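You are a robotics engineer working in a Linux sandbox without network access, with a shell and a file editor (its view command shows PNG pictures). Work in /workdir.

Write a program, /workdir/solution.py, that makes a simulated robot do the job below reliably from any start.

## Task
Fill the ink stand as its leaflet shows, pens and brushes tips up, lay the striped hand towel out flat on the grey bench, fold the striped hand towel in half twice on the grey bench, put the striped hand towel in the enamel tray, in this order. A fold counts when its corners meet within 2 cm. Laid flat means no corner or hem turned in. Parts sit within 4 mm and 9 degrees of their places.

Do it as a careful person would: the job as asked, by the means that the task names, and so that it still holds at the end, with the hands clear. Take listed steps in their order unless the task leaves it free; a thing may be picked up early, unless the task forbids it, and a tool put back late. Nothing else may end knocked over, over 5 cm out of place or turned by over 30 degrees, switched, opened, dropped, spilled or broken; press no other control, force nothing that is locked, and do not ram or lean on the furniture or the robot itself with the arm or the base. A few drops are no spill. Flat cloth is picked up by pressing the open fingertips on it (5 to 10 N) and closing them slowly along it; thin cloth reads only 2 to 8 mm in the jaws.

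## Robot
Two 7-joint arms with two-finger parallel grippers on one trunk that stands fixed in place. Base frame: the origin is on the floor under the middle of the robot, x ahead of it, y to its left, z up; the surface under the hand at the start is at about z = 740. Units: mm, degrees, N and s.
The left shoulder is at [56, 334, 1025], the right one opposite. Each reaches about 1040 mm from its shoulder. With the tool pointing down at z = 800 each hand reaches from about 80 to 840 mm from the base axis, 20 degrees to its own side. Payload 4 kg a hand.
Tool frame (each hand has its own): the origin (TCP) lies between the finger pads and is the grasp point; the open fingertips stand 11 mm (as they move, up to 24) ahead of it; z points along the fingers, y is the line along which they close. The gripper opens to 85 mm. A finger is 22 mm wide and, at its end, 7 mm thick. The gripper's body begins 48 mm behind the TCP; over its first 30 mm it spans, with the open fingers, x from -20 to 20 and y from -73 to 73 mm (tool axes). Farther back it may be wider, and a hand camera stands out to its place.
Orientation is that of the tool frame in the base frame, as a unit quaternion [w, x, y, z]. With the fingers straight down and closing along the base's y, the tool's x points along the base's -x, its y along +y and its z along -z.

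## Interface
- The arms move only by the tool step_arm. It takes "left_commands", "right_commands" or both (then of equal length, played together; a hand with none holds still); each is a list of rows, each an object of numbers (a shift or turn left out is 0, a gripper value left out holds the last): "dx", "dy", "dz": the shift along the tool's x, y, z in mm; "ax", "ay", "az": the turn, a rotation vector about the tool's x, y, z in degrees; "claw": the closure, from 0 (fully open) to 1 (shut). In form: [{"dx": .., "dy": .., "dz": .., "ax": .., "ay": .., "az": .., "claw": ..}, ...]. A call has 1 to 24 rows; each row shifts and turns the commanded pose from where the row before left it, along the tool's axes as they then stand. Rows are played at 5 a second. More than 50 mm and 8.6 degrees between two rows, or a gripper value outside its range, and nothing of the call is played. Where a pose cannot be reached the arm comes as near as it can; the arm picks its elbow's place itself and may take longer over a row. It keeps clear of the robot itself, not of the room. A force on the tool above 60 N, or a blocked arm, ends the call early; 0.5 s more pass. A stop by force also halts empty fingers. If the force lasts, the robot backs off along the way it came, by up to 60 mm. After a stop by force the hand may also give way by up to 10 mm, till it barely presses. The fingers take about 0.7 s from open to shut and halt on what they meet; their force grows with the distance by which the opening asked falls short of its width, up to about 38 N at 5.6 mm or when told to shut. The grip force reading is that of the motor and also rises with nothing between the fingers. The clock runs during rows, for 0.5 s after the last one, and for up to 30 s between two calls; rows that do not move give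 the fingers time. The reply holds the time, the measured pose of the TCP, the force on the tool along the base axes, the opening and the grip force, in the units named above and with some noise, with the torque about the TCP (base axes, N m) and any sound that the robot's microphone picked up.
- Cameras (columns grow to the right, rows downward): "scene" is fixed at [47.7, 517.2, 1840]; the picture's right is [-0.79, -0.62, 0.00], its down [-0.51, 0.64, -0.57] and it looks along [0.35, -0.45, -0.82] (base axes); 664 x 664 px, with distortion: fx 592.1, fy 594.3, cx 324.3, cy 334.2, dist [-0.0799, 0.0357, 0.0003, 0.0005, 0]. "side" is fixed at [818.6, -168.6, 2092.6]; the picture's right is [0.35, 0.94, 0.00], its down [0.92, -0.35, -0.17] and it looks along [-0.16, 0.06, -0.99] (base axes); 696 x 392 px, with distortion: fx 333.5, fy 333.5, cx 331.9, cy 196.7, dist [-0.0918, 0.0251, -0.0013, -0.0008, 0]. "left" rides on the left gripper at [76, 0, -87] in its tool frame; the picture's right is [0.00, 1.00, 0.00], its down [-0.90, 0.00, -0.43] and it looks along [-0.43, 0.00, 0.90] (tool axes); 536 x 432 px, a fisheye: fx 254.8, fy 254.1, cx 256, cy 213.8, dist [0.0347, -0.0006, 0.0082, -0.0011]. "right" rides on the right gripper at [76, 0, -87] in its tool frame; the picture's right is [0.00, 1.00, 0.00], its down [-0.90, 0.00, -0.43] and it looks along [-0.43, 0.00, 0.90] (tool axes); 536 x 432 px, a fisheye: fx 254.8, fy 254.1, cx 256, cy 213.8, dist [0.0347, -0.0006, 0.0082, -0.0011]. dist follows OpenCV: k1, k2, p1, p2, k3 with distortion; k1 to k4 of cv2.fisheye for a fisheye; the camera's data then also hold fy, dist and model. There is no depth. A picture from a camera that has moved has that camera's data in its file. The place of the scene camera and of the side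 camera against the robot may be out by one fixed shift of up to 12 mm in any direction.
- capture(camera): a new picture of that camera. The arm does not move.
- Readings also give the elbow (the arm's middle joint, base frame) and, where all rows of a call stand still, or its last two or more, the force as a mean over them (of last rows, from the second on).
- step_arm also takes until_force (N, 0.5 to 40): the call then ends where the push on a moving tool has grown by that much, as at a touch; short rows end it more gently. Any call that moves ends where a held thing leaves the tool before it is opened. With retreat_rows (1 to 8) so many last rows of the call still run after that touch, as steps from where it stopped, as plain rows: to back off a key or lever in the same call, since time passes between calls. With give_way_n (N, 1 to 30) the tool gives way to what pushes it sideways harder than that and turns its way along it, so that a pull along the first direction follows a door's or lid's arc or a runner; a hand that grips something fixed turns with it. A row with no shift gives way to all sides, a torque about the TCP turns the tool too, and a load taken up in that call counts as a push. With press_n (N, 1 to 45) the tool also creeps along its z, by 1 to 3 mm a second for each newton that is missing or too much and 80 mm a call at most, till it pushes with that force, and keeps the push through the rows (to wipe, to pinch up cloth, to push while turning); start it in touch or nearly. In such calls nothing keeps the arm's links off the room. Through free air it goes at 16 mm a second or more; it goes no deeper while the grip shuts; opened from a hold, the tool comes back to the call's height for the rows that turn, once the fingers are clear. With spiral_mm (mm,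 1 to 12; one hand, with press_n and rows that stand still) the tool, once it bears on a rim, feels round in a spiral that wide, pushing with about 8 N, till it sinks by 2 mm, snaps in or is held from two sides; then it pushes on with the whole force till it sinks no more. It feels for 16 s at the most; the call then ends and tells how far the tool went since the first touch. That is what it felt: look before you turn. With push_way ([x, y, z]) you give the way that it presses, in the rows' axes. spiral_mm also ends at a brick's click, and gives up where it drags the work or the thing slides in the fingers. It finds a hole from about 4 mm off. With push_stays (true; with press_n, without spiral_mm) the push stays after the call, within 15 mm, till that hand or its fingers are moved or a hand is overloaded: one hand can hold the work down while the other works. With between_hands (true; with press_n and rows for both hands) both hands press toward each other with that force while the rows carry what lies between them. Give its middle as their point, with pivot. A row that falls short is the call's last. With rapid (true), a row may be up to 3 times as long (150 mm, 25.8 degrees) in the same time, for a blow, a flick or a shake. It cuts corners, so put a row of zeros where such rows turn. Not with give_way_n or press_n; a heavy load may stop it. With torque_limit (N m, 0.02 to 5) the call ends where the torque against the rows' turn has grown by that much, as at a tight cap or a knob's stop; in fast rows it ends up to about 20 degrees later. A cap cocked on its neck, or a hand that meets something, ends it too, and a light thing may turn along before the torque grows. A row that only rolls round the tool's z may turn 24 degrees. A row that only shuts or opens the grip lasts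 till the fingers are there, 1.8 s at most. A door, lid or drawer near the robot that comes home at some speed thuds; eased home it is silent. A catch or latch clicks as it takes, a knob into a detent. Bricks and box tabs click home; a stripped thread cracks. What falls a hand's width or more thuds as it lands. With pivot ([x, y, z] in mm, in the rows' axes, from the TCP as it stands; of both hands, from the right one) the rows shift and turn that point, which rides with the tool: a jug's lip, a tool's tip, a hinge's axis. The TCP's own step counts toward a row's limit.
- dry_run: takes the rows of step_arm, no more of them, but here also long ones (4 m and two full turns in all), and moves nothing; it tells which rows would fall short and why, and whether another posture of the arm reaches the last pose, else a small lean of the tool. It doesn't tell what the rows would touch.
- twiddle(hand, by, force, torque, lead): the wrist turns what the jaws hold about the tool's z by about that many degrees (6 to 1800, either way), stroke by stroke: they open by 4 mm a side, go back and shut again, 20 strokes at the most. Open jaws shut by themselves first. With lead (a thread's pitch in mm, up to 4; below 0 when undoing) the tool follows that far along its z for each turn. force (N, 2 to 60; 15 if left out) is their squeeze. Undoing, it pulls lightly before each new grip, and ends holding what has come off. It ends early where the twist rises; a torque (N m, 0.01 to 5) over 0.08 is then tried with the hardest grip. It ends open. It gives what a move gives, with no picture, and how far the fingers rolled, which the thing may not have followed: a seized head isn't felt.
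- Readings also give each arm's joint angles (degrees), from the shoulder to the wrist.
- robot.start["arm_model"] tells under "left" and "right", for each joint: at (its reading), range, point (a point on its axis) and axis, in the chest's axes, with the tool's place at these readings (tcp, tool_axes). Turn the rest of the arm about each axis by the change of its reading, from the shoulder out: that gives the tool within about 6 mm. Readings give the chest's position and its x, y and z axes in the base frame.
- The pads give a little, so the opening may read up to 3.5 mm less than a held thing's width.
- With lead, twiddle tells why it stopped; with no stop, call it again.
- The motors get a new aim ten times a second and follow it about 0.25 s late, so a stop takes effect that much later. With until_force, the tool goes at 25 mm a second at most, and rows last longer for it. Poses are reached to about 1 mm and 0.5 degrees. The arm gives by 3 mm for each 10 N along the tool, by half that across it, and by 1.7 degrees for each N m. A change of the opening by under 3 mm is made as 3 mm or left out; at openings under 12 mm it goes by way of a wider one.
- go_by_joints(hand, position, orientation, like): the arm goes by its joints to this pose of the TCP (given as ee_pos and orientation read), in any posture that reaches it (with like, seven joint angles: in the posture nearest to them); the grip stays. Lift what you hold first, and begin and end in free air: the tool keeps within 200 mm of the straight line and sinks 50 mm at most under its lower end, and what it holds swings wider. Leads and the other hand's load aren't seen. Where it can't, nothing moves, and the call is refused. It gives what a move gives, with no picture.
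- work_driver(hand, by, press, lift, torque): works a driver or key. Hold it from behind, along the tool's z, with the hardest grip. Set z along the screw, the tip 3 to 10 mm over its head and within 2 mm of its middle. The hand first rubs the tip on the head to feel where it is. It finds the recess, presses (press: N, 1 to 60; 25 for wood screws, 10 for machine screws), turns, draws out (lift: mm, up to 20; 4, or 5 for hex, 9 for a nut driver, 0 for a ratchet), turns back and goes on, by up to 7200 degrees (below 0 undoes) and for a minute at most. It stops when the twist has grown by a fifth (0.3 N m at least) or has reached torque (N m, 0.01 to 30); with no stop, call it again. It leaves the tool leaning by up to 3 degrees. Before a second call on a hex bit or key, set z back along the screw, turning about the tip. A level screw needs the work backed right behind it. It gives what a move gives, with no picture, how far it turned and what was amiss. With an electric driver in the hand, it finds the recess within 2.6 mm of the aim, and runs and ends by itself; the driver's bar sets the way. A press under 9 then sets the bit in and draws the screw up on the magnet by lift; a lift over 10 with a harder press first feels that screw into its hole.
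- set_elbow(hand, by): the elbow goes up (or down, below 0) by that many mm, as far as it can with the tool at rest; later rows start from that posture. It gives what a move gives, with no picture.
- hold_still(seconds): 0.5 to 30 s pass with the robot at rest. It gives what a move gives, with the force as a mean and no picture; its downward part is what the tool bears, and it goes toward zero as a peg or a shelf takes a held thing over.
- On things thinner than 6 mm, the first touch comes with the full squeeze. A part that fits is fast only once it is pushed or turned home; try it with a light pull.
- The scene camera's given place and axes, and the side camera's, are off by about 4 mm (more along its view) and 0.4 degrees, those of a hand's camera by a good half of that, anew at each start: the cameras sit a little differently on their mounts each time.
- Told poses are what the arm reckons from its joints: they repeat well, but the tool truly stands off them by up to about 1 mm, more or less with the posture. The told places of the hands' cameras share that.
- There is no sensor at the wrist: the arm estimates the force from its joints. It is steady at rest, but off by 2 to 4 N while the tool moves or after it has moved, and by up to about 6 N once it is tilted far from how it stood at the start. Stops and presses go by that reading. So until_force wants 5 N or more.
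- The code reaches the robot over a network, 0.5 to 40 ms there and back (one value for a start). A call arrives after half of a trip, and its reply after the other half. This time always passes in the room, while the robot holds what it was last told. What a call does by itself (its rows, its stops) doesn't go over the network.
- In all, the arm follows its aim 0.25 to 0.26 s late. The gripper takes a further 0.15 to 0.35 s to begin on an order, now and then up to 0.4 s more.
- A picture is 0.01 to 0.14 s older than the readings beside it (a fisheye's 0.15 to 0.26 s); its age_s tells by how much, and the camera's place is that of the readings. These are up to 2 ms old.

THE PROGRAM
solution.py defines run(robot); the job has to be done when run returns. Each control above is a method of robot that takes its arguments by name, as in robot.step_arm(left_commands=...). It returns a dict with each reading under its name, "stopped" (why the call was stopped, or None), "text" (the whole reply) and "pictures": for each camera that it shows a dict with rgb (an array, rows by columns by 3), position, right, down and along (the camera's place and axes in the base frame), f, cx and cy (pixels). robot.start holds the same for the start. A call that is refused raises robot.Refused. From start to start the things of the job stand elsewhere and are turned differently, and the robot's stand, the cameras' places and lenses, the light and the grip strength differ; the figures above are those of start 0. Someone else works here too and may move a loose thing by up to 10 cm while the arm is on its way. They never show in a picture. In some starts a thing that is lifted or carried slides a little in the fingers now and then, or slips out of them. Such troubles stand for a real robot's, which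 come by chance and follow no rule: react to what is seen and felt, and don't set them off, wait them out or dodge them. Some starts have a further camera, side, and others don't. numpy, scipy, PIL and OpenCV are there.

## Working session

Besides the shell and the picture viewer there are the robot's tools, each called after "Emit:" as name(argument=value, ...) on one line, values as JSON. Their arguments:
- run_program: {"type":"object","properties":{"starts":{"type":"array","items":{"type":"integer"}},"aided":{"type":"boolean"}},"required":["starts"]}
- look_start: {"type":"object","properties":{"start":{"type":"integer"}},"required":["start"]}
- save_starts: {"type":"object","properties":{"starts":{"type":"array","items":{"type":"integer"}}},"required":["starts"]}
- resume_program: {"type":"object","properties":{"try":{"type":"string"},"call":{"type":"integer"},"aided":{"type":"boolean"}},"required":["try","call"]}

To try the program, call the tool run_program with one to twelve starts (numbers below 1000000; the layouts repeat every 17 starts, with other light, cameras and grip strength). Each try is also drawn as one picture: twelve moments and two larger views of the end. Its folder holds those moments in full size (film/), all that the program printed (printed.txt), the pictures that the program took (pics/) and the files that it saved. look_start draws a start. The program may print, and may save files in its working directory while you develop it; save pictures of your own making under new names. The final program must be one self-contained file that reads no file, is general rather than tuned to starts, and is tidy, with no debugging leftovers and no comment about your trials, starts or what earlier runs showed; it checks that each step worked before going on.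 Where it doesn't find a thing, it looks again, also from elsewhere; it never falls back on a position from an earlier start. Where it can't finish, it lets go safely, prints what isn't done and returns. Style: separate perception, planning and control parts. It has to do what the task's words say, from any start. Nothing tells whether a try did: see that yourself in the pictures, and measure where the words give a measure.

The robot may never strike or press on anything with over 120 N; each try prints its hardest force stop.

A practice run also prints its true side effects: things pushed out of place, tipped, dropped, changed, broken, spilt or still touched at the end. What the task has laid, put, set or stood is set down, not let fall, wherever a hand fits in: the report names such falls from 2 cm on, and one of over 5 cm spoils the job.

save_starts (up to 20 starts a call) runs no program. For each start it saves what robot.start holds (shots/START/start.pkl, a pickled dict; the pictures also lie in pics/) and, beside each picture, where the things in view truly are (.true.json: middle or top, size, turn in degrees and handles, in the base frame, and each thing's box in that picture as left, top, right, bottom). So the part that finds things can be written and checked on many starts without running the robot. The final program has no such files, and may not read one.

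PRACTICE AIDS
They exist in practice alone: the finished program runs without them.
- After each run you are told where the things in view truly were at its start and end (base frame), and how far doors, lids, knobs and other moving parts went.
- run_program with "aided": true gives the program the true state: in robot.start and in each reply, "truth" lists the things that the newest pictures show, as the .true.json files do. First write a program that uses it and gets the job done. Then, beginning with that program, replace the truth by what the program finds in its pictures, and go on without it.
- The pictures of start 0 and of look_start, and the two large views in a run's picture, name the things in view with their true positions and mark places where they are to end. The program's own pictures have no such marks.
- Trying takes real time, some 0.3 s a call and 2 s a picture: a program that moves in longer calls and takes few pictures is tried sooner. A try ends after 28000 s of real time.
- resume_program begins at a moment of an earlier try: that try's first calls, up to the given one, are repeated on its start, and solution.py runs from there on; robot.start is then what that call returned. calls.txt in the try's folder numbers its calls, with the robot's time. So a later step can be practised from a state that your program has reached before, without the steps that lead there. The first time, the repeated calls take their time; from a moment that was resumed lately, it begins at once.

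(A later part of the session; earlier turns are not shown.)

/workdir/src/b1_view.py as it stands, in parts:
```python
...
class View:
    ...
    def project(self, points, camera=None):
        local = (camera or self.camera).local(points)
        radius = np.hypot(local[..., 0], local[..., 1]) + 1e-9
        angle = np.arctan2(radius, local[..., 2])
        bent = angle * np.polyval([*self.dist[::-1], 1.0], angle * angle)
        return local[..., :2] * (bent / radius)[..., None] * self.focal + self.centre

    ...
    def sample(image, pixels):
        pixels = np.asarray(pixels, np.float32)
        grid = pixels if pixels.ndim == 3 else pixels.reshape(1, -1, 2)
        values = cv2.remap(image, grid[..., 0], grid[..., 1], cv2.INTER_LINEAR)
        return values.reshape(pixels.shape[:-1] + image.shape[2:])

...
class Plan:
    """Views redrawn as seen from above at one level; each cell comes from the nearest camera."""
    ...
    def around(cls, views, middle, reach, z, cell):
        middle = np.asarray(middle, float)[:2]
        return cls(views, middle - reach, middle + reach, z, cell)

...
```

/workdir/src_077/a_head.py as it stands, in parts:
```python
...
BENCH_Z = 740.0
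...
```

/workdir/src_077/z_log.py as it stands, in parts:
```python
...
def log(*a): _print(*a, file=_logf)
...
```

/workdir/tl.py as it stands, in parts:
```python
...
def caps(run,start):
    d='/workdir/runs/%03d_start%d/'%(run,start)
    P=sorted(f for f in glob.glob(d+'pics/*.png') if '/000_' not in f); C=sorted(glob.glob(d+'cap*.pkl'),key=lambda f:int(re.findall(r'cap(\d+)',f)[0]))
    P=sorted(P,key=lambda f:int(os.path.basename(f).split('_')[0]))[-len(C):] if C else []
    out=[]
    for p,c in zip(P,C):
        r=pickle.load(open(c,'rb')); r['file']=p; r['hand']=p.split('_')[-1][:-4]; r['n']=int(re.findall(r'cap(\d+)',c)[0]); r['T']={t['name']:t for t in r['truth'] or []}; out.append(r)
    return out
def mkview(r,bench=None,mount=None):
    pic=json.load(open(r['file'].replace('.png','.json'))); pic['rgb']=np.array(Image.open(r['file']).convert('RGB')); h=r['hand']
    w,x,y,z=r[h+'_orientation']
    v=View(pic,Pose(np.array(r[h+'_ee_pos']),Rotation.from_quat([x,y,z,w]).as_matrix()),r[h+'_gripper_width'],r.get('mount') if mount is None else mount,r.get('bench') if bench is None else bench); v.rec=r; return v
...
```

```bash
cd /workdir; grep '^\*' runs/078_start210/log.txt | cut -c1-170 | tail -62
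```

```text
* plan green right lay
* examine green [448.5  25.6 746.5] yaw 0.0 tilt 90 ERR [ 0.5 -2.4  0.5] -30.0 c0.83
* plan green right seat
* strain right 8.49 -5.72 [  4.69  60.01 -22.22  89.32 -39.06  51.56 131.33]
* end green -3.50 -6.50
* examine green [459.1   8.4 745.6] yaw 0.0 tilt 90 ERR [ 0.1 -2.6 -0.4] -30.0 c0.84
* plan green right seat
* end green -3.25 -6.50
* examine green [459.7   7.4 746. ] yaw 0.0 tilt 90 ERR [ 0.7 -1.6 -0. ] -30.0 c0.84
* plan green right seat
* end green -3.00 -5.50
* strain right 0.16 -8.28 [  3.27  60.65 -20.51  39.45 -21.19  90.64 -76.62]
* touch green -1.28 TRUE off [ 0.8 16.7 20. ] yaw 240 tilt 1 stand [588.0, -125.0] -93.0
* sight green [ 0.62 -0.25 -1.18] [ 0.25  0.   20.  ] 1.28 TRUE off [ 0.8 16.7 20. ] yaw 240 tilt 1 stand [588.0, -125.0] -93.0
* end green -3.00 -5.25
* touch green over TRUE off [ 0.7 -0.3 24. ] yaw 240 tilt 1 stand [588.0, -125.0] -93.0
* touch green 16.50 TRUE off [ 0.7 -0.3  3. ] yaw 240 tilt 1 stand [588.0, -125.0] -93.0
* seated green TRUE off [-1.4  0.6  0. ] yaw 240 tilt 0 stand [588.0, -125.0] -93.0
* examine orange [264.8 212.3 764.6] yaw 0.0 tilt 90 ERR [ 0.8 -1.7  0.6] 0.0 c0.55
* plan orange right lay
* examine orange [443.3  24.5 746.4] yaw 0.0 tilt 90 ERR [ 0.3 -1.5  0.4] -30.0 c0.82
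* plan orange right seat
* strain right 2.99 -5.41 [  4.5   59.58 -22.33  90.77 -39.76  50.62 132.06]
* end orange -2.25 -5.50
* examine orange [460.5   8.  746.1] yaw 0.0 tilt 90 ERR [ 0.5 -2.   0.1] -30.0 c0.81
* plan orange right seat
* end orange -3.00 -6.25
* examine orange [459.6   8.  746.6] yaw 0.0 tilt 90 ERR [ 0.6 -2.   0.6] -31.0 c0.80
* plan orange right seat
* end orange -2.25 -5.25
* examine orange [459.7   7.2 747.4] yaw 0.0 tilt 90 ERR [ 0.7 -1.8  1.4] -30.0 c0.79
* plan orange right seat
* end orange -2.50 -5.25
* examine orange [459.1   8.2 747.5] yaw 0.0 tilt 90 ERR [ 0.1 -1.8  1.5] -30.0 c0.79
* plan orange right seat
* end orange -2.75 -5.75
* examine orange [459.3   7.1 747.8] yaw 0.0 tilt 90 ERR [ 0.3 -1.9  1.8] -30.0 c0.78
* plan orange right seat
* end orange -2.50 -5.50
* examine orange [460.3   7.6 746.6] yaw 0.0 tilt 90 ERR [ 0.3 -1.4  0.6] -30.0 c0.79
* plan orange right seat
* end orange -3.50 -6.25
* examine orange [459.3   8.4 747. ] yaw 0.0 tilt 90 ERR [ 0.3 -1.6  1. ] -30.0 c0.80
* plan orange right seat
* end orange -1.50 -4.50
* examine purple [393.8 211.9 762.3] yaw 0.0 tilt 90 ERR [ 0.8 -2.1 -1.7] 0.0 c0.89
* plan purple right lay
* examine purple [436.6  22.9 746.5] yaw 0.0 tilt 90 ERR [ 0.6 -2.1  0.5] -30.0 c0.83
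* plan purple right seat
* examine purple [436.9  22.9 746.3] yaw 0.0 tilt 90 ERR [ 0.9 -2.1  0.3] -30.0 c0.83
* plan purple right seat
* examine purple [436.8  22.8 747.1] yaw 0.0 tilt 90 ERR [ 0.8 -2.2  1.1] -30.0 c0.83
* plan purple right seat
* examine purple [436.8  22.9 746.1] yaw 0.0 tilt 90 ERR [ 0.8 -2.1  0.1] -30.0 c0.84
* plan purple right seat
* examine purple [436.8  22.8 746.1] yaw 0.0 tilt 90 ERR [ 0.8 -2.2  0.1] -30.0 c0.85
* plan purple right seat
* examine purple [436.8  22.9 746.5] yaw 0.0 tilt 90 ERR [ 0.8 -2.1  0.5] -30.0 c0.84
* plan purple right seat
* examine purple [436.9  23.1 747.5] yaw 0.0 tilt 90 ERR [ 0.9 -1.9  1.5] -30.0 c0.84
* plan purple right seat
* LIMIT
```

```bash
cd /workdir; for s in 29 80 97 114 79 96 15 100; do echo == $s; grep -E 'FLAT|REDO|DONE|CRASH|wings|fold (laid|seen|spread|dragged)|took.*None' runs/078_start$s/log.txt | sed 's/| open//; s/area //; s/meet \[[ 0-9]*\] //' | cut -c3-165; done
```

```text
== 29
#37 t84 took {'left': (2.9, None)} lay [ -12 -223  -15] [ -35 -222   44] l->c1:19  0.36 top 78 z [ 3 18  1 45]
== 80
FLAT
#94 t188 took {'left': (2.5, None), 'right': (2.5, None)} lay [  -1 -321    2] [  -2 -319   -2] l->c2:157 r->c0:161  0.9 top 23 z [3 1 3 1]
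#97 t200 fold laid 40.0 x [23 23 21 22]  0.49 top 26 z [5 1 1 2]
#103 t212 fold seen 0.49 [ 364.  -138.8] 0.4 257.2 177.7 97.8 y [-269 -271  -14  -12] x [23 23 22 22]  0.5 top 7 z [5 1 1 2]
#108 t224 took {'right': (3.5, None)} lay [-1  2  4] [1 2 1] r->c2:189  0.44 top 39 z [5 1 1 2]
#114 t241 took {'left': (4.8, None)} lay [-2  0  4] [0 0 2] l->c0:80  0.32 top 63 z [5 1 1 3]
#116 t242 wings 0.24 [82. 86.] [ 289.6 -141.1] true [79 79 80 80]  0.32 top 63 z [5 1 1 3]
#118 t253 fold laid 40.0 x [93 79 82 89]  0.23 top 44 z [8 4 2 1]
#124 t265 fold seen 0.25 [ 393.6 -135. ] -3.2 183.7 134.2 92.6 y [-42 -49 -48 -51] x [89 77 80 87]  0.26 top 15 z [9 4 2 1]
#124 t265 fold spread 11.2 y [-42 -49 -48 -51] x [89 77 80 87]  0.26 top 15 z [9 4 2 1]
#132 t280 took {'right': (5.5, None)} lay [11  6  5] [ 8 -3 -1] r->c3:141  0.22 top 37 z [9 4 2 1]
#134 t288 fold dragged y [-365 -370 -371 -368] x [96 85 86 95]  0.22 top 44 z [13  8  5  5]
#139 t293 fold seen 0.52 in tray [ 422.8 -459.2] -13.4 True [140.3 130.1] y [-366 -370 -371 -368] x [96 85 86 95]  0.25 top 34 z [13  8  5  5]
DONE
== 97
FLAT
#96 t184 took {'left': (2.4, None), 'right': (2.4, None)} lay [  -1 -323   -4] [  -2 -320    0] l->c3:160 r->c0:162  0.9 top 22 z [4 8 1 1]
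#99 t196 fold laid 40.0 x [23 22 21 23]  0.5 top 26 z [5 1 1 3]
#105 t208 fold seen 0.50 [ 353.4 -141. ] 0.3 260.1 180.2 96.9 y [-271 -271  -14  -14] x [23 22 21 23]  0.5 top 6 z [5 1 1 3]
#110 t220 took {'right': (6.8, None)} lay [1 0 4] [ 2 -1  2] r->c3:187  0.44 top 25 z [5 1 1 3]
#116 t236 took {'left': (4.4, None)} lay [1 1 5] [ -2 -17   2] l->c3:74  0.36 top 50 z [6 1 1 3]
#118 t237 wings 0.25 [89.5 94. ] [ 278.1 -141.7] true [94 95 90 73]  0.36 top 50 z [6 1 1 3]
#120 t247 fold laid 40.0 x [69 67 67 94]  0.23 top 40 z [10  3  1  1]
#126 t259 fold seen 0.24 [ 377.2 -143.7] 0.6 182.8 134.3 88.9 y [-59 -58 -59 -57] x [69 66 66 93]  0.24 top 27 z [9 3 1 1]
REDO
== 114
FLAT
#97 t203 took {'left': (2.5, None), 'right': (2.5, None)} lay [  -1 -323    2] [   0 -318   -1] l->c3:159 r->c1:162  0.93 top 22 z [3 1 2 1]
#100 t215 fold laid 40.0 x [20 20 22 24]  0.5 top 25 z [5 1 1 2]
#106 t227 fold seen 0.48 [ 360.5 -140.4] -0.3 255.8 176.1 97.4 y [-268 -269  -12  -12] x [20 20 22 25]  0.52 top 6 z [5 1 1 2]
#111 t245 took {'right': (7.6, None)} lay [0 1 4] [3 0 1] r->c3:186  0.44 top 26 z [5 1 1 2]
#117 t268 took {'left': (7.6, None)} lay [-2  5  3] [ 2 -1  2] l->c0:94  0.36 top 49 z [4 1 1 3]
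#119 t269 wings 0.28 [101.5 104. ] [ 286.4 -140.4] true [93 98 97 96]  0.36 top 49 z [4 1 1 3]
#121 t279 fold laid 40.0 x [72 37 71 76]  0.25 top 38 z [3 1 2 1]
#127 t292 fold seen 0.25 [ 367.6 -145.2] 2.5 186.1 147.4 83.9 y [-54 -84 -62 -65] x [72 37 69 75]  0.27 top 29 z [6 1 3 1]
REDO
== 79
== 96
FLAT
#118 t243 took {'left': (2.4, None), 'right': (2.4, None)} lay [   6 -320    5] [   7 -320    0] l->c1:160 r->c3:160  0.91 top 27 z [6 1 1 1]
#121 t255 fold laid 40.0 x [21 22 21 23]  0.51 top 26 z [6 1 1 3]
#127 t266 fold seen 0.52 [ 299.5 -107.1] 0.5 267.4 183.0 96.3 y [  25   21 -235 -232] x [21 22 21 23]  0.52 top 8 z [6 1 1 3]
#132 t285 took {'right': (4.0, None)} lay [0 4 5] [1 4 2] r->c3:187  0.44 top 40 z [6 1 1 3]
#138 t307 took {'left': (7.2, None)} lay [-1  4  4] [-3 13 -1] l->c3:79  0.35 top 64 z [5 1 3 2]
#140 t308 wings 0.25 [96. 91.] [ 222.4 -109.3] true [95 92 90 78]  0.35 top 64 z [5 1 3 2]
#142 t318 fold laid 40.0 x [76 69 66 87]  0.24 top 41 z [1 4 8 5]
#148 t331 fold seen 0.27 [ 323.6 -104.7] 0.5 187.9 140.9 94.0 y [-18 -22 -19 -12] x [75 68 65 84]  0.27 top 19 z [1 4 9 6]
#148 t331 fold spread 22.2 y [-18 -22 -19 -12] x [75 68 65 84]  0.27 top 19 z [1 4 9 6]
#157 t351 took {'right': (7.2, None)} lay [ 7  3 -3] [19  6 -3] r->c1:154  0.24 top 41 z [1 4 9 6]
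#159 t358 fold dragged y [-330 -336 -335 -329] x [105  99  96 111]  0.24 top 43 z [10 11 16 21]
#164 t364 fold seen 0.56 in tray [ 354.8 -415.4] 10.7 True [146.1 136.1] y [-331 -336 -335 -330] x [105  99  96 111]  0.27 top 23 z [10 11 16 20]
DONE
== 15
FLAT
#91 t177 took {'left': (2.5, None), 'right': (2.5, None)} lay [  16 -321    1] [  13 -322    0] l->c1:159 r->c2:161  0.91 top 26 z [2 1 1 1]
#94 t190 fold laid 40.0 x [27 28 22 23]  0.49 top 32 z [3 1 1 3]
#100 t201 fold seen 0.50 [414.4 -32.9] -0.9 259.4 180.4 97.0 y [  95   94 -164 -160] x [27 28 21 22]  0.51 top 7 z [3 1 1 3]
#105 t218 took {'right': (4.7, None)} lay [0 2 2] [0 4 2] r->c1:189  0.45 top 33 z [3 1 1 3]
#113 t236 took {'left': (4.0, None)} lay [0 2 1] [0 7 2] l->c1:90  0.36 top 57 z [2 1 1 3]
#115 t237 wings 0.27 [ 96.5 102. ] [338.4 -32.6] true [ 91  89 103  96]  0.36 top 57 z [2 1 1 3]
#117 t247 fold laid 40.0 x [79 82 54 74]  0.25 top 40 z [1 3 1 4]
#123 t259 fold seen 0.27 [427.  -41.6] 0.0 189.0 145.0 88.7 y [52 49 35 42] x [77 79 52 71]  0.27 top 26 z [1 3 1 4]
REDO
== 100
FLAT
#79 t162 took {'left': (2.4, None), 'right': (2.4, None)} lay [   9 -324   -1] [   8 -321    0] l->c1:150 r->c2:160  0.91 top 25 z [1 2 1 1]
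#82 t174 fold laid 40.0 x [ 7 38 20 25]  0.52 top 27 z [1 6 1 1]
#88 t185 fold seen 0.51 [400.5 -14.4] 0.0 269.0 193.0 89.5 y [  94  113 -144 -158] x [ 7 38 20 25]  0.53 top 15 z [1 6 1 1]
REDO
#138 t301 took {'left': (8.8, None)} lay [-6 -8  0] [0 9 4] l->c1:94  0.3 top 82 z [ 1  1 74 78]
```

```bash
cd /workdir; cat > k38.py <<'E'
from k15 import *
import re,sys
rows=[]
for st in (80,97,114,96,15,100,29,79):
    C={r['n']:r for r in caps(78,st)}; col=[]
    ns=[int(re.search(r'#(\d+)',l).group(1)) for l in open('runs/078_start%d/log.txt'%st) if 'fold seen' in l][:3]
    for n in ns:
        v=mkview(C[n]); t=[t for t in C[n]['truth'] if t['name'].startswith('str')][0]; c=np.array(t['centre'][:2],float)
        P=Plan.around([v],c,145.,BENCH_Z+5,1.); px=v.project(np.dstack([P.xy,np.full(P.xy.shape[:2],P.z)])); im=np.ascontiguousarray(v.sample(v.rgb,px)[::-1,::-1,::-1]); cv2.putText(im,'%d #%d'%(st,n),(3,18),0,.6,(0,0,255),2); col.append(im[:290,:290])
    if col: rows.append(np.vstack(col+[col[0]*0]*(3-len(col))))
cv2.imwrite('v/a.jpg',np.hstack(rows))
E
python3 k38.py
```

```text
(no output)
```

View /workdir/v/a.jpg

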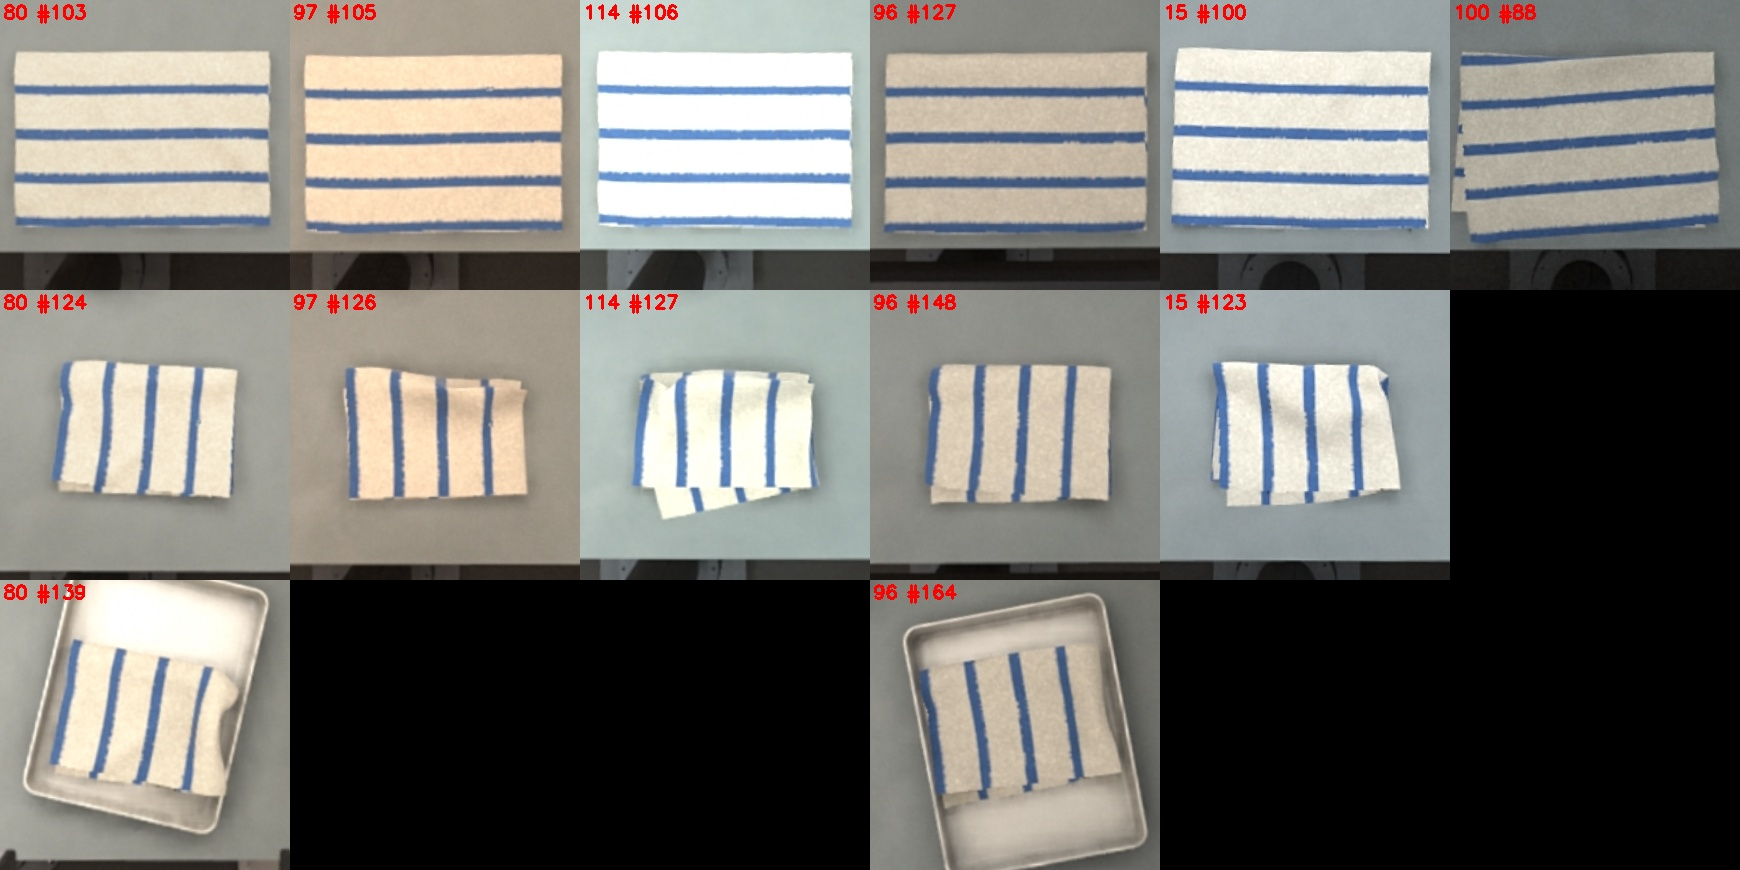

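```bash
cd /workdir; for d in 078_start{80,96,97,114,15} 076_start{15,80,97,29} 077_start{213,218}; do echo == $d; n=$(grep -n ' wings' runs/$d/log.txt | head -1 | cut -d: -f1); sed -n "$((n-19)),$((n))p" runs/$d/log.txt | grep -E 'press_n|took|wings' | sed "s/{'press_n': 9.0}//; s/| open//" | cut -c1-125 | tail -9; done
```

```text
== 078_start80
  #106 t219 R 7 [ 441.7 -139.9  755.3] w79.5 g4 F [-1.2  0.1  9.5]  
  #107 t223 R 12 [ 443.7 -140.   766.3] w3.5 g32 F [-0.1 -1.9  9.9]  
* #108 t224 took {'right': (3.5, None)} lay [-1  2  4] [1 2 1] r->c2:189  0.44 top 39 z [5 1 1 2]
  #112 t235 L 7 [ 290.2 -142.2  756.6] w78.5 g1 F [-1.   1.   5.1]  
  #113 t241 L 12 [ 291.  -143.1  767. ] w4.8 g31 F [ 0.1 -1.1  9.1]  
* #114 t241 took {'left': (4.8, None)} lay [-2  0  4] [0 0 2] l->c0:80  0.32 top 63 z [5 1 1 3]
* #116 t242 wings area 0.24 [82. 86.] [ 289.6 -141.1] true [79 79 80 80]  0.32 top 63 z [5 1 1 3]
== 078_start96
  #130 t274 R 7 [ 379.3 -107.8  754.6] w80.4 g3 F [-1.1  0.8  8.9]  
  #131 t284 R 12 [ 381.6 -108.2  766.5] w6.8 g4 F [-0.4  1.1 10.8]  
* #132 t285 took {'right': (4.0, None)} lay [0 4 5] [1 4 2] r->c3:187  0.44 top 40 z [6 1 1 3]
  #136 t296 L 7 [ 222.9 -110.7  755.2] w80.4 g2 F [-1.8  1.1  7.4]  
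  #137 t306 L 12 [ 223.3 -112.   767. ] w8.4 g6 F [-1.4 -1.7  8.8]  
* #138 t307 took {'left': (7.2, None)} lay [-1  4  4] [-3 13 -1] l->c3:79  0.35 top 64 z [5 1 3 2]
* #140 t308 wings area 0.25 [96. 91.] [ 222.4 -109.3] true [95 92 90 78]  0.35 top 64 z [5 1 3 2]
== 078_start97
  #108 t215 R 7 [ 433.3 -141.7  755. ] w79.6 g4 F [-0.3 -0.3  9.7]  
  #109 t219 R 12 [ 434.9 -141.4  766.2] w6.8 g32 F [-0.5  0.4  7.9]  
* #110 t220 took {'right': (6.8, None)} lay [1 0 4] [ 2 -1  2] r->c3:187  0.44 top 25 z [5 1 1 3]
  #114 t231 L 7 [ 278.8 -143.7  755.6] w79.2 g4 F [1.9 0.2 9.1]  
  #115 t235 L 12 [ 279.  -144.7  766.9] w4.4 g37 F [0.5 1.  9.8]  
* #116 t236 took {'left': (4.4, None)} lay [1 1 5] [ -2 -17   2] l->c3:74  0.36 top 50 z [6 1 1 3]
* #118 t237 wings area 0.25 [89.5 94. ] [ 278.1 -141.7] true [94 95 90 73]  0.36 top 50 z [6 1 1 3]
== 078_start114
  #109 t236 R 7 [ 436.8 -141.4  755.4] w79.2 g3 F [-1.   0.3  8.2]  
  #110 t244 R 12 [ 438.7 -140.8  766.4] w7.6 g13 F [ 0.4  0.7 11. ]  
* #111 t245 took {'right': (7.6, None)} lay [0 1 4] [3 0 1] r->c3:186  0.44 top 26 z [5 1 1 2]
  #115 t257 L 7 [ 286.4 -142.6  755.3] w79.5 g4 F [0.3 0.2 8.3]  
  #116 t267 L 12 [ 287.5 -144.   766.8] w8.4 g10 F [-0.1  0.   8.5]  
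* #117 t268 took {'left': (7.6, None)} lay [-2  5  3] [ 2 -1  2] l->c0:94  0.36 top 49 z [4 1 1 3]
* #119 t269 wings area 0.28 [101.5 104. ] [ 286.4 -140.4] true [93 98 97 96]  0.36 top 49 z [4 1 1 3]
== 078_start15
  #103 t208 R 7 [494.7 -35.3 755.2] w79.0 g2 F [0.  0.1 6.4]  
  #104 t217 R 12 [496.5 -35.7 765.7] w4.7 g3 F [ 0.7 -1.   9.1]  
* #105 t218 took {'right': (4.7, None)} lay [0 2 2] [0 4 2] r->c1:189  0.45 top 33 z [3 1 1 3]
  #111 t232 L 7 [338.6 -34.5 754.9] w80.0 g3 F [-2.2  1.2  7.2]  
  #112 t236 L 12 [339.5 -35.1 766.2] w4.0 g21 F [-2.2  0.1  8.6]  
* #113 t236 took {'left': (4.0, None)} lay [0 2 1] [0 7 2] l->c1:90  0.36 top 57 z [2 1 1 3]
* #115 t237 wings area 0.27 [ 96.5 102. ] [338.4 -32.6] true [ 91  89 103  96]  0.36 top 57 z [2 1 1 3]
== 076_start15
  #102 t212 R 7 [490.1 -34.9 755. ] w79.7 g3 F [ 1.1 -0.3  7.7]  
  #103 t221 R 12 [491.7 -35.1 766.1] w4.7 g5 F [ 0.  -0.8  9.3]  
* #104 t222 took {'right': (4.7, None)} lay [-1  3  1] [0 4 2] r->c1:190  0.45 top 39 z [2 1 1 3]
  #110 t237 L 7 [336.6 -35.5 754.6] w80.0 g3 F [-2.1 -0.5  7.9]  
  #111 t248 L 12 [337.  -36.  766.4] w7.1 g6 F [-1.2 -1.6  8.3]  
* #112 t248 took {'left': (6.5, None)} lay [-1  2  1] [-2 12  1] l->c3:81  0.35 top 64 z [2 1 1 2]
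* #114 t249 wings area 0.26 [97.5 91. ] [336.3 -33.4] true [93 91 92 80]  0.35 top 64 z [2 1 1 2]
== 076_start80
  #140 t300 R 7 [ 443.4 -136.9  755.2] w79.5 g4 F [ 2.5 -2.5  7.8]  
  #141 t311 R 12 [ 445.3 -137.   766.1] w5.2 g4 F [ 1.  -1.3  7.9]  
* #142 t312 took {'right': (5.2, None)} lay [0 1 2] [2 0 2] r->c0:192  0.44 top 38 z [3 1 1 3]
  #148 t327 L 7 [ 287.9 -138.6  756.3] w78.8 g1 F [-0.6  0.1  4.9]  
  #149 t336 L 12 [ 289.2 -140.5  767. ] w7.2 g5 F [0.1 0.2 9.1]  
* #150 t336 took {'left': (6.8, None)} lay [0 0 2] [ 1 -1  2] l->c0:81  0.33 top 62 z [3 1 1 3]
* #152 t337 wings area 0.24 [85.5 85.5] [ 287.4 -137. ] true [81 81 86 85]  0.33 top 62 z [3 1 1 3]
== 076_start97
  #124 t264 L 7 [ 279.  -152.9  758.8] w70.0 g5 F [-0.1  0.9 14. ]  
  #124 t264 R 7 [ 433.4 -147.3  755.1] w79.6 g4 F [-1.8  0.2  7.1]  
  #125 t266 L 12 [ 279.5 -152.8  759.8] w68.4 g1 F [ 1.8 -1.2  1.5]  in row 2 (right hand): the held thing left the tool; the
  #125 t266 R 12 [ 434.1 -148.4  759.2] w67.6 g3 F [-1.2 -2.1  4.5]  in row 2 (right hand): the held thing left the tool; the
  #126 t274 L 10 [ 280.5 -155.7  766.8] w7.2 g15 F [ 1.5 -0.6  8.1]  
  #126 t274 R 10 [ 434.8 -145.7  766.1] w4.4 g7 F [-0.6 -1.6  9.2]  
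* #127 t274 took {'left': (7.2, None), 'right': (4.0, None)} lay [1 0 4] [ 1 -3  1] l->c3:96 r->c0:188  0.4 top 34 z [7 3 4 5
* #129 t276 wings area 0.30 [101.  98.] [ 278.8 -152.6] true [96 96 99 95]  0.4 top 34 z [7 3 4 5]
== 076_start29
  #107 t228 R 7 [ 438.2 -142.7  755.2] w79.4 g4 F [-0.4 -1.5  8.6]  
  #108 t236 R 12 [ 440.4 -140.9  766.8] w3.5 g9 F [1.2 1.2 9.3]  
* #109 t236 took {'right': (3.5, None)} lay [-1  1  2] [4 1 1] r->c3:183  0.45 top 29 z [4 2 1 2]
  #113 t247 L 7 [ 283.5 -146.8  754.8] w79.7 g5 F [-0.5  0.4  9.2]  
  #114 t254 L 12 [ 284.7 -146.8  766.4] w4.5 g40 F [-0.2  1.3  9.6]  
* #115 t255 took {'left': (4.5, None)} lay [-1  3  2] [2 0 2] l->c3:93  0.38 top 52 z [4 2 1 3]
* #117 t256 wings area 0.27 [ 93.  100.5] [ 284.1 -144.3] true [94 97 92 92]  0.38 top 52 z [5 2 1 3]
== 077_start213
  #364 t663 R 7 [ 387.3 -182.2  755.1] w79.9 g5 F [ 0.4  0.6 10.4]  
  #365 t671 R 12 [ 389.3 -183.1  766. ] w7.2 g11 F [1.5 0.7 7.6]  
* #366 t671 took {'right': (7.2, None)} lay [-1  1  2] [6 3 1] r->c3:187  0.45 top 30 z [3 1 1 2]
  #372 t689 L 7 [ 232.9 -184.4  755.3] w79.6 g5 F [0.1 2.5 9.4]  
  #373 t695 L 12 [ 233.5 -184.3  766.6] w9.2 g20 F [0.  0.8 8. ]  
* #374 t696 took {'left': (8.5, None)} lay [-1  1  2] [6 1 1] l->c2:91  0.36 top 51 z [3 1 1 2]
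* #376 t697 wings area 0.26 [95. 94.] [ 232.7 -181.9] true [97 98 90 92]  0.36 top 51 z [3 1 1 2]
== 077_start218
  #291 t450 R 7 [ 390.1 -108.3  755.1] w79.0 g4 F [ 1.9 -0.2  8.3]  
  #292 t465 R 12 [ 392.  -107.9  766.3] w6.5 g18 F [1.9 0.5 8.3]  
* #293 t466 took {'right': (6.5, None)} lay [3 0 1] [3 8 2] r->c3:186  0.45 top 35 z [5 4 1 3]
  #297 t477 L 7 [ 235.6 -112.7  755.4] w78.7 g4 F [0.4 0.5 9.4]  
  #298 t484 L 12 [ 236.1 -112.2  766.5] w4.6 g44 F [2.3 0.3 9.5]  
* #299 t484 took {'left': (4.6, None)} lay [2 0 2] [ 2 16  2] l->c3:77  0.35 top 57 z [5 3 1 3]
* #301 t486 wings area 0.25 [94.  91.5] [ 235.2 -109.7] true [95 95 92 76]  0.35 top 57 z [5 3 1 3]
```

```bash
cd /workdir; n=$(grep -n 'plan purple right seat' runs/078_start210/log.txt | head -1 | cut -d: -f1); sed -n "$((n-9)),$((n+12))p" runs/078_start210/log.txt | cut -c1-200; sed -n '/^class Relief/,/^def reachable/p' src/c1_plan.py | head -90; sed -n '/^def resting_place/,/^def [a-z_]*(/p' src/c1_plan.py; sed -n '/^def plan_pick/,/^def [a-z_]*(/p' src/c1_plan.py; grep -h '^\* end' runs/078_start{204,213,218}/log.txt | tr '\n' ';'
```

```text
  #393 t608 R 7 [436.8  36.7 793.7] w12.8 g38 F [-0.7  0.5 -1.5]  
  #394 t610 R 2 [436.2  37.1 775.3] w12.8 g38 F [-0.1 -1.5  1.2] {'until_force': 6.0} in row 2 (right hand): the force on the tool changed by as much as was asked; the 
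  #395 t611 R 3 [436.4  37.3 775.3] w25.2 g0 F [-0.6 -1.3 -0.8]  
  #396 t612 R 3 [436.7  37.4 820.5] w25.2 g0 F [-1.3  0.3 -2.6]  
  #397 t614 R 7 [432.7  11.8 854.5] w85.3 g0 F [-0.8  1.  -2.6]  
  #399 cap right look_down<examine wall 1096
  #400 t616 R 2 [434.1  65.8 879.3] w85.3 g0 F [-1.5 -1.2 -1.1]  
  #402 cap right examine<locate wall 1100
* examine purple [436.6  22.9 746.5] yaw 0.0 tilt 90 ERR [ 0.6 -2.1  0.5] -30.0 c0.83
* plan purple right seat
  #403 t620 R 7 [430.6  34.4 790.6] w28.3 g0 F [-4.3 -0.7 -1. ]  
  #404 t621 R 1 [430.6  34.1 774.4] w28.3 g0 F [-2.7  0.6 -0.3] {'until_force': 9.0} in row 1 (right hand): the force on the tool changed by as much as was asked; the 
  #405 t622 R 2 [430.6  34.1 774.4] w28.3 g0 F [-3.   0.9 -0.2]  
  #406 t623 R 1 [429.5  34.2 810.8] w28.3 g0 F [-2.4  2.1 -1.1]  
  #407 t625 R 7 [425.1  10.9 853.9] w85.3 g0 F [-2.7 -0.4 -3.7]  
  #409 cap right look_down<examine wall 1113
  #410 t627 R 2 [425.1  65.8 879.3] w85.3 g0 F [-2.1 -0.7 -3.2]  
  #412 cap right examine<locate wall 1117
* examine purple [436.9  22.9 746.3] yaw 0.0 tilt 90 ERR [ 0.9 -2.1  0.3] -30.0 c0.83
* plan purple right seat
  #413 t631 R 7 [430.3  33.9 790.1] w27.9 g0 F [-2.5  0.9 -1.7]  
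  #414 t632 R 1 [430.3  33.9 774.7] w27.9 g0 F [-3.5  1.2 -1.1] {'until_force': 9.0} in row 1 (right hand): the force on the tool changed by as much as was asked; the 
class Relief:
    """A height map of all that the hands have to keep clear of; before the first survey, a cautious guess."""

    CELL = 4.0

    def __init__(self, scene, without=None, towel=True):
        self.plan = plan = Plan([], (60.0, -1000.0), (1150.0, 760.0), BENCH_Z, self.CELL)
        if scene is None:
            self.heights, self.wall = BENCH_Z + np.where(plan.xy[..., 0] < 640.0, 190.0, 290.0), -650.0
            return
        bench = scene.resample(scene.bench, plan)
        known = np.zeros(bench.shape, bool)
        heights = np.full(bench.shape, BENCH_Z, np.float32)

        def add(mask, top):
            heights[mask] = np.maximum(heights, top)[mask]
            known[grown(mask, 14 / self.CELL)] = True

        if scene.board is not None:
            add(plan.inside(footprint(scene.board, scene.board_size)), BOARD_TOP)
        if scene.tray is not None:
            floor = plan.inside(footprint(scene.tray, TRAY_SIZE - 30.0))
            add(floor, TRAY_FLOOR)
            add(plan.inside(footprint(scene.tray, TRAY_SIZE + 6.0)) & ~floor, TRAY_TOP)
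        if scene.stand is not None:
            add(plan.inside(footprint(scene.stand, STAND_SIZE + 4.0)), STAND_TOP)
            for part in scene.seated - {without}:
                seat = scene.seat_of(part)
                if part.shape is BOTTLE:
                    add(plan.inside(footprint(seat, (32.0, 32.0))), SEAT_Z + 39.0)
                add(plan.near(seat.point, {BOTTLE: 12.0, POT: 19.0, PEN: 10.0}[part.shape]), SEAT_Z + part.shape.height)
        for part, spots in scene.spots.items():
            if part.shape is not PEN and spots and part not in scene.seated:
                add(plan.near(spots[0], 27.0), BENCH_Z if part is without else scene.floor_under(spots[0]) + part.shape.height)
        if scene.towel is not None:
            cloth = scene.resample(scene.towel, plan)
            rise = np.minimum(85.0, 15.0 + 2.0 * self.CELL * ndimage.distance_transform_edt(cloth))
            add(cloth, BENCH_Z + rise * towel)
        if scene.leaflet is not None:
            local = scene.leaflet.local(np.dstack([plan.xy, heights]))
            add((local[..., 0] > -5.0) & (local[..., 0] < 280.0) & (np.abs(local[..., 1]) < 225.0), BENCH_Z + np.minimum(2.05 * (local[..., 0] + 5.0), 275.0))
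        add(opened(shrunk(bench, 3) & scene.resample(scene.plan.seen & ~scene.bare, plan) & ~known, 2), BENCH_Z + 50.0)
        self.wall = float(plan.xy[bench][:, 1].min())
        heights[plan.xy[..., 1] < self.wall + 30.0] = 2000.0
        self.heights = heights
        free = bench & (heights < BENCH_Z + 1.0) & scene.resample(scene.plan.seen, plan)
        self.room = (ndimage.distance_transform_edt(free) * self.CELL).astype(np.float32)

    def clearance(self, pose, points):
        """The least height of these tool points above what lies under them."""
        world = pose.place(points)
        cells = np.clip(np.round((world[:, :2] - self.plan.low) / self.CELL).astype(int), 0, np.array(self.heights.shape) - 1)
        return float((world[:, 2] - self.heights[cells[:, 0], cells[:, 1]]).min())

    def free_places(self, room, cost, count=150):
        """Bare places of the bench with so much room around them, the cheapest first."""
        places, rooms = self.plan.xy[::4, ::4].reshape(-1, 2), self.room[::4, ::4].ravel()
        places, rooms = places[rooms >= room], rooms[rooms >= room]
        return places[np.argsort(cost(places, rooms))][:count]


def crossing_level(hand, start, goal, relief, points):
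    """The height at which a hand can go straight from above one pose to above another."""
    across = path_through(hand, [start.at_height(BENCH_Z), start.at_height(BENCH_Z), goal.at_height(BENCH_Z)], 8.0)
    return BENCH_Z + 22.0 - min(relief.clearance(pose, points) for pose in across)


@dataclass
class Swing:
    """A crossing by the joints, and the strain on the way up to it and down from it."""
    leaving: Pose
    arrival: Pose
    joints: np.ndarray
    strain: float


def swing_route(arm, joints, start, goals, level, relief, points):
    """A way by the joints from above `start` to above the first goal, into the posture that suits all goals best."""
    for higher in (0.0, 30.0, 65.0, 110.0, 170.0):
        leaving, arrival = (pose.at_height(max(pose.point[2], level + higher)) for pose in (start, goals[0]))
        first = joints
        for pose in path_through(arm.hand, [start, leaving]):
            first = arm.followed(first, pose)
        last, strain = arm.best_posture(first, [arrival] + path_through(arm.hand, [arrival, *goals]), relief.wall)
        swing = [arm.links(first + (last - first) * share)[0] for share in np.linspace(0.0, 1.0, 30)]
        if min(relief.clearance(pose, points) for pose in swing) > 20.0:
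            return Swing(leaving, arrival, last, strain)
    return None


def resting_place(grip, relief, near, floor_lying, lying, avoid=()):
    """Where the held part can be set down so that the right hand can take it on from there."""
    part, hand = grip.part, grip.hand

    def cost(places, rooms):
        return 0.25 * np.linalg.norm(places - near[:2], axis=1) - np.minimum(rooms, 90.0)

    for place in relief.free_places(45.0, cost, 400):
        if any(distance(place, spot) < 60.0 for spot in avoid) or not 330.0 < distance(place, shoulder("right")) < 640.0:
            continue
        if lying:
            frames = [lying_frame(place - way(angle) * part.shape.height / 2, floor_lying, angle) for angle in (-90, -60, -120, -30, -150, 0, 180)]
        else:
            frames = [level_frame(place, BENCH_Z, angle) for angle in range(0, 360, 30)]
            frames.sort(key=lambda frame: wrist_roll(hand, grip.tool_for(frame)))
        for frame in frames:
            tool = grip.tool_for(frame)
            if not reachable(hand, tool, 115.0):
                continue
            points = np.vstack([hand_points(grip.opening), grip.load])
            own_low = tool.place(points)[:, 2].min() - BENCH_Z
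            if relief.clearance(tool, points) < min(own_low, 10.0) - 0.5:
                continue
            if not lying or best_grip(lying_grips("right", part, frame, BENCH_Z, True), frame, relief) is not None:
                return frame
    return None


def seating_frame(grip, scene, relief, opening):
def plan_pick(part, frame, scene, relief):
    """The part's frame as it rests, a grip for it, and whether to "seat" it from there or first "stand" or "lay" it elsewhere."""
    middle = frame.place(UP * part.shape.height / 2)
    floor = scene.floor_under(middle)
    if tilt_of(frame) < 45.0 and part.shape is not PEN:
        floors = {scene.floor_under(middle + at(way(angle) * 19.0, 0.0)) for angle in range(0, 360, 45)}
        level = len(floors) == 1 and tilt_of(frame) < 5.0
        if level and abs(frame.point[2] - floor) < 9.0:
            frame = frame.at_height(floor)
        choices = [(standing_grips("right", part, tilt), "seat") for tilt in (0.0, 16.0) if level]
        choices += [(standing_grips(hand, part, tilt), "stand") for tilt in (0.0, 16.0, 30.0) for hand in ("right", "left")]
    else:
        frame = on_its_side(frame)
        rest = PEN_REST if floor == BOARD_TOP else floor + 6.0
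        if part.shape is PEN and abs(tilt_of(frame) - 90.0) < 3.0 and abs(frame.point[2] - rest) < 7.5:
            frame = frame.at_height(rest)
        choices = [(lying_grips("right", part, frame, floor, True), "seat" if part.shape is PEN else "stand")]
        if part.shape is not PEN:
            choices.append((lying_grips("left", part, frame, floor, True), "stand"))
        choices += [(lying_grips(hand, part, frame, floor, False), "lay") for hand in ("right", "left")]
    solid = Relief(scene, without=part, towel=False)
    for heights, least in ((relief, -1.0), (solid, -1.0), (solid, -30.0)):
        for grips, then in choices:
            grip = best_grip([grip for grip in grips if then != "seat" or seating_frame(grip, scene, solid, 12.0)], frame, heights, least)
            if grip is not None:
                return frame, grip, then
    return frame, None, None


def towel_in_the_way(scene):
* end green -0.50 1.50;* end green -0.50 1.00;* end orange -0.50 2.75;* end orange -0.50 1.00;* end purple 0.25 2.75;* end purple 0.25 2.00;* end yellow -3.75 0.00;* end yellow -3.75 -1.75;* end green -1.50 -2.75;* end green -1.50 -1.50;* end orange -1.25 -1.25;* end orange -1.25 0.25;* end purple -0.75 -1.00;* end purple -0.75 0.00;* end yellow -0.75 -1.00;* end yellow -0.75 1.25;* end green -2.00 -5.00;* end green -2.25 -4.00;* end green -2.25 -4.00;* end orange -2.25 -4.75;* end orange -2.25 -3.25;* end purple -2.50 -5.00;* end purple -2.50 -4.75;* end yellow -1.50 -3.75;* end yellow -1.50 -2.75;
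```

```bash
cd /workdir; for s in 29 79; do echo == $s; grep '^\*' runs/078_start$s/log.txt | grep -vE 'strain|shaken' | sed 's/| open//; s/area //; s/lay \[[^]]*\] \[[^]]*\]//' | cut -c3-150; done
```

```text
== 29
place [ 389. -143.  740.] 0.0 248.0
#16 t27 inspect right 0.33 S0.88 h0 f74 c3:1 S0.84 h5 f48 c0:15  0.33 top 57 z [ 1  1 22  2]
#16 t27 open None  None diag -47  0.33 top 57 z [ 1  1 22  2]
#22 t45 took {'right': (2.6, (74.0, -1.0))}  r->c3:22  0.32 top 57 z [ 1  1 25  1]
#31 t65 inspect left 0.33  0.36 top 78 z [ 2 23  1 45]
#37 t84 took {'left': (2.9, None)}  l->c1:19  0.36 top 78 z [ 3 18  1 45]
#40 t91 stretched 400.9  0.16 top 306 z [153 293 124 269]
#51 t112 inspect left 0.51 S0.87 h3 f78 c0:2 C0.56 h0 f78 c2:3  0.53 top 50 z [ 4 13  1 20]
#56 t124 took {'left': (2.6, (78.0, -1.0))}  l->c2:19  0.51 top 50 z [ 4  6  1 20]
#59 t130 stretched 328.9  0.08 top 301 z [ 80  86 270 270]
#64 t140 trail left 0.30 True [142]  0.58 top 109 z [ 5 14 78 79]
#66 t142 trail right 0.30 True [137]  0.58 top 109 z [ 5 14 78 79]
#69 t146 released x [171 180 -13 -10]  0.75 top 14 z [  5  14 -65 -79]
#76 t157 inspect right 0.59 S0.90 h0 f78 c0:1 S0.90 h3 f78 c3:13 C0.68 h6 f78 c1:4 C0.54 h0 f78 c2:10 S0.43 h0 f38 FALSE  0.76 top 14 z [  5  14 -65
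#76 t157 open None  None diag 4  0.76 top 14 z [  5  14 -65 -79]
#82 t176 took {'left': (2.6, (78.0, -1.0)), 'right': (2.6, (78.0, -1.0))}  l->c1:18 r->c0:19  0.76 top 24 z [  1   1 -47 -62]
#85 t182 stretched 338.9  0.1 top 301 z [271 269  78  78]
#90 t192 trail left 0.27 True [137]  0.59 top 109 z [80 78  1  1]
#92 t193 trail right 0.29 True [136]  0.59 top 109 z [80 78  1  1]
#95 t198 released x [ -8 -13 174 171]  0.73 top 4 z [-78 -79   1   1]
#102 t209 inspect right 0.62 S0.89 h0 f78 c3:1 S0.87 h3 f78 c0:7 C0.48 h0 f78 c1:12 S0.42 h0 f40 FALSE  0.73 top 4 z [-78 -79   1   1]
#102 t209 open [ 293.2 -146.9] -0.2  -1.5 diag -2  0.73 top 4 z [-78 -79   1   1]
#109 t225 slid diag 1 x [ 14  13 271 269]  1.0 top 4 z [1 1 1 1]
#116 t234 inspect right 0.75 S0.85 h0 f78 c3:1 S0.84 h3 f78 c0:2 S0.74 h0 f78 FALSE S0.56 h0 f78 FALSE S0.47 h13 f78 FALSE  1.0 top 4 z [1 1 1 1]
#116 t234 open None  None diag 1  1.0 top 4 z [1 1 1 1]
#121 t248 took {'right': (2.6, (78.0, -1.0))}  r->c3:21  0.96 top 24 z [1 1 1 1]
#132 t274 inspect left 0.32 C0.51 h0 f16 c2:2  0.35 top 79 z [15 13  1 43]
#137 t284 took {'left': (2.6, (16.0, 1.0))}  l->c2:13  0.34 top 79 z [18 15  8 43]
#140 t292 stretched 329.1  0.09 top 299 z [ 80  59 284 277]
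#145 t303 trail left 0.34 True [156]  0.64 top 109 z [ 4  6 95 80]
#147 t304 trail right 0.34 True [147]  0.64 top 109 z [ 4  6 95 80]
#150 t309 released x [166 210 -14 -20]  0.82 top 6 z [  3   6 -32 -78]
#157 t320 inspect right 0.77 S0.91 h0 f78 c0:2 S0.79 h5 f78 c3:21 C0.43 h0 f78 c1:2  0.82 top 6 z [  3   6 -32 -79]
#157 t320 open [ 311.8 -151.8] -7.2  -0.3 diag 25  0.82 top 6 z [  3   6 -32 -79]
#163 t334 slid diag 2 x [267 271  19  14]  0.99 top 8 z [2 6 1 1]
#171 t346 inspect right 0.99 S0.84 h0 f78 c3:2 S0.82 h0 f78 c0:2 C0.57 h0 f78 c2:1 S0.41 h0 f78 FALSE  0.99 top 8 z [2 6 1 1]
#171 t346 open [ 392.  -141.4] -0.9 +- -+ -- -0.5 diag 2  0.99 top 8 z [2 6 1 1]
#179 t374 took {'left': (2.6, (78.0, -1.0)), 'right': (2.6, (78.0, -1.0))}  l->c1:34 r->c0:21  0.86 top 27 z [1 1 1 1]
LIMIT
== 79
place [ 349.  -101.3  740. ] 0.0 202.0
#16 t28 inspect right 0.26 S0.85 h0 f26 c0:3 C0.61 h5 f34 FALSE C0.41 h8 f30 FALSE  0.26 top 81 z [ 2  1 81  1]
#16 t28 open None  None diag -21  0.26 top 81 z [ 2  1 81  1]
#21 t41 took {'right': (2.9, (26.0, 1.0))}  r->c0:16  0.26 top 64 z [11  1 64  1]
#30 t62 inspect left 0.36 C0.94 h3 f78 c1:4  0.4 top 80 z [59  1  7  5]
#36 t76 took {'left': (2.6, (78.0, 1.0))}  l->c1:19  0.39 top 80 z [59  1 19  5]
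#39 t83 stretched 332.8  0.17 top 300 z [286 272  88 199]
#44 t92 trail left 0.20 False [52]  0.33 top 110 z [95 81  1  8]
#56 t120 inspect right 0.63 C0.95 h0 f78 c2:2 C0.66 h8 f42 FALSE  0.64 top 37 z [26  3  2 17]
#56 t120 open None  None diag -43  0.64 top 37 z [26  3  2 17]
#63 t136 took {'right': (2.6, (78.0, -1.0))}  r->c2:22  0.62 top 34 z [23  3  1 18]
#73 t160 inspect left 0.41 S0.90 h5 f78 c0:6 S0.61 h10 f62 FALSE C0.40 h0 f6 c1:5  0.42 top 75 z [ 7  2 45  1]
#79 t179 took {'left': (2.6, (78.0, 1.0))}  l->c0:17  0.39 top 75 z [ 1  2 45  1]
#82 t186 stretched 426.3  0.19 top 299 z [273 138 277 143]
#93 t204 inspect left 0.55 S0.90 h3 f78 c3:7 C0.47 h8 f72 c1:21  0.55 top 48 z [-20   1  20   6]
#98 t217 took {'left': (2.6, (78.0, -1.0))}  l->c3:18  0.54 top 48 z [-1  1 20  2]
#101 t224 stretched 336.0  0.08 top 301 z [ 81  90 270 270]
#106 t234 trail left 0.32 True [150]  0.59 top 108 z [ 1  1 80 77]
#108 t235 trail right 0.14 True [146]  0.59 top 108 z [ 1  1 80 77]
#111 t240 released x [180 160 -28 -12]  0.76 top 9 z [  1   1 -65 -66]
#118 t251 inspect right 0.72 S0.93 h0 f78 c0:1 C0.45 h3 f78 c2:19 S0.44 h8 f78 c3:15  0.76 top 9 z [  1   1 -66 -66]
#118 t251 open [ 257.  -102.3] 0.7  2.0 diag 36  0.76 top 9 z [  1   1 -66 -66]
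#124 t264 slid diag 30 x [277 252  10  20]  0.99 top 8 z [1 1 1 1]
#131 t272 inspect right 1.00 S0.92 h0 f78 c0:2 C0.89 h0 f78 c2:2 S0.82 h0 f78 c3:3  0.99 top 8 z [1 1 1 1]
#131 t272 open [ 346.3 -100.9] -1.3 ++ -+ -- 1.1 diag 30  0.99 top 8 z [1 1 1 1]
#137 t284 slid diag 14 x [274 255  13  18]  0.99 top 8 z [1 1 1 1]
#144 t294 inspect right 0.99 S0.91 h0 f78 c0:1 C0.88 h0 f78 c2:2 S0.83 h0 f78 c3:5  0.99 top 8 z [1 1 1 1]
#144 t294 open [347.1 -99.8] -1.2 ++ -+ -- -1.5 diag 14  0.99 top 8 z [1 1 1 1]
#152 t319 took {'left': (2.6, (78.0, -1.0)), 'right': (2.6, (78.0, -1.0))}  l->c0:20 r->c1:24  0.88 top 28 z [1 3 1 1]
#155 t325 stretched 311.7  0.08 top 300 z [271 276  78  78]
#160 t334 trail left 0.30 True [146]  0.6 top 108 z [79 83  1  5]
#162 t335 trail right 0.33 True [136]  0.6 top 108 z [79 83  1  5]
#165 t341 released x [-20 -27 168 182]  0.77 top 7 z [-61 -69   1   5]
#172 t352 inspect right 0.72 S0.95 h0 f78 c3:2 C0.83 h0 f78 FALSE C0.80 h0 f78 c2:4 S0.66 h0 f78 c0:23  0.77 top 7 z [-60 -69   1   5]
#172 t352 open [ 250.9 -113.5] -2.0 ++ +- 0.1 diag 16  0.77 top 7 z [-60 -69   1   5]
#179 t368 slid diag 11 x [ 21  27 274 277]  1.0 top 12 z [ 5 12  1  6]
#186 t377 inspect right 1.00 S0.94 h0 f78 c3:2 S0.93 h0 f78 c0:4 C0.88 h0 f78 c2:3  1.0 top 12 z [ 5 12  1  6]
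#186 t377 open [ 351.4 -100.7] -0.4 ++ +- -+ 0.2 diag 11  1.0 top 12 z [ 5 12  1  6]
LIMIT
```

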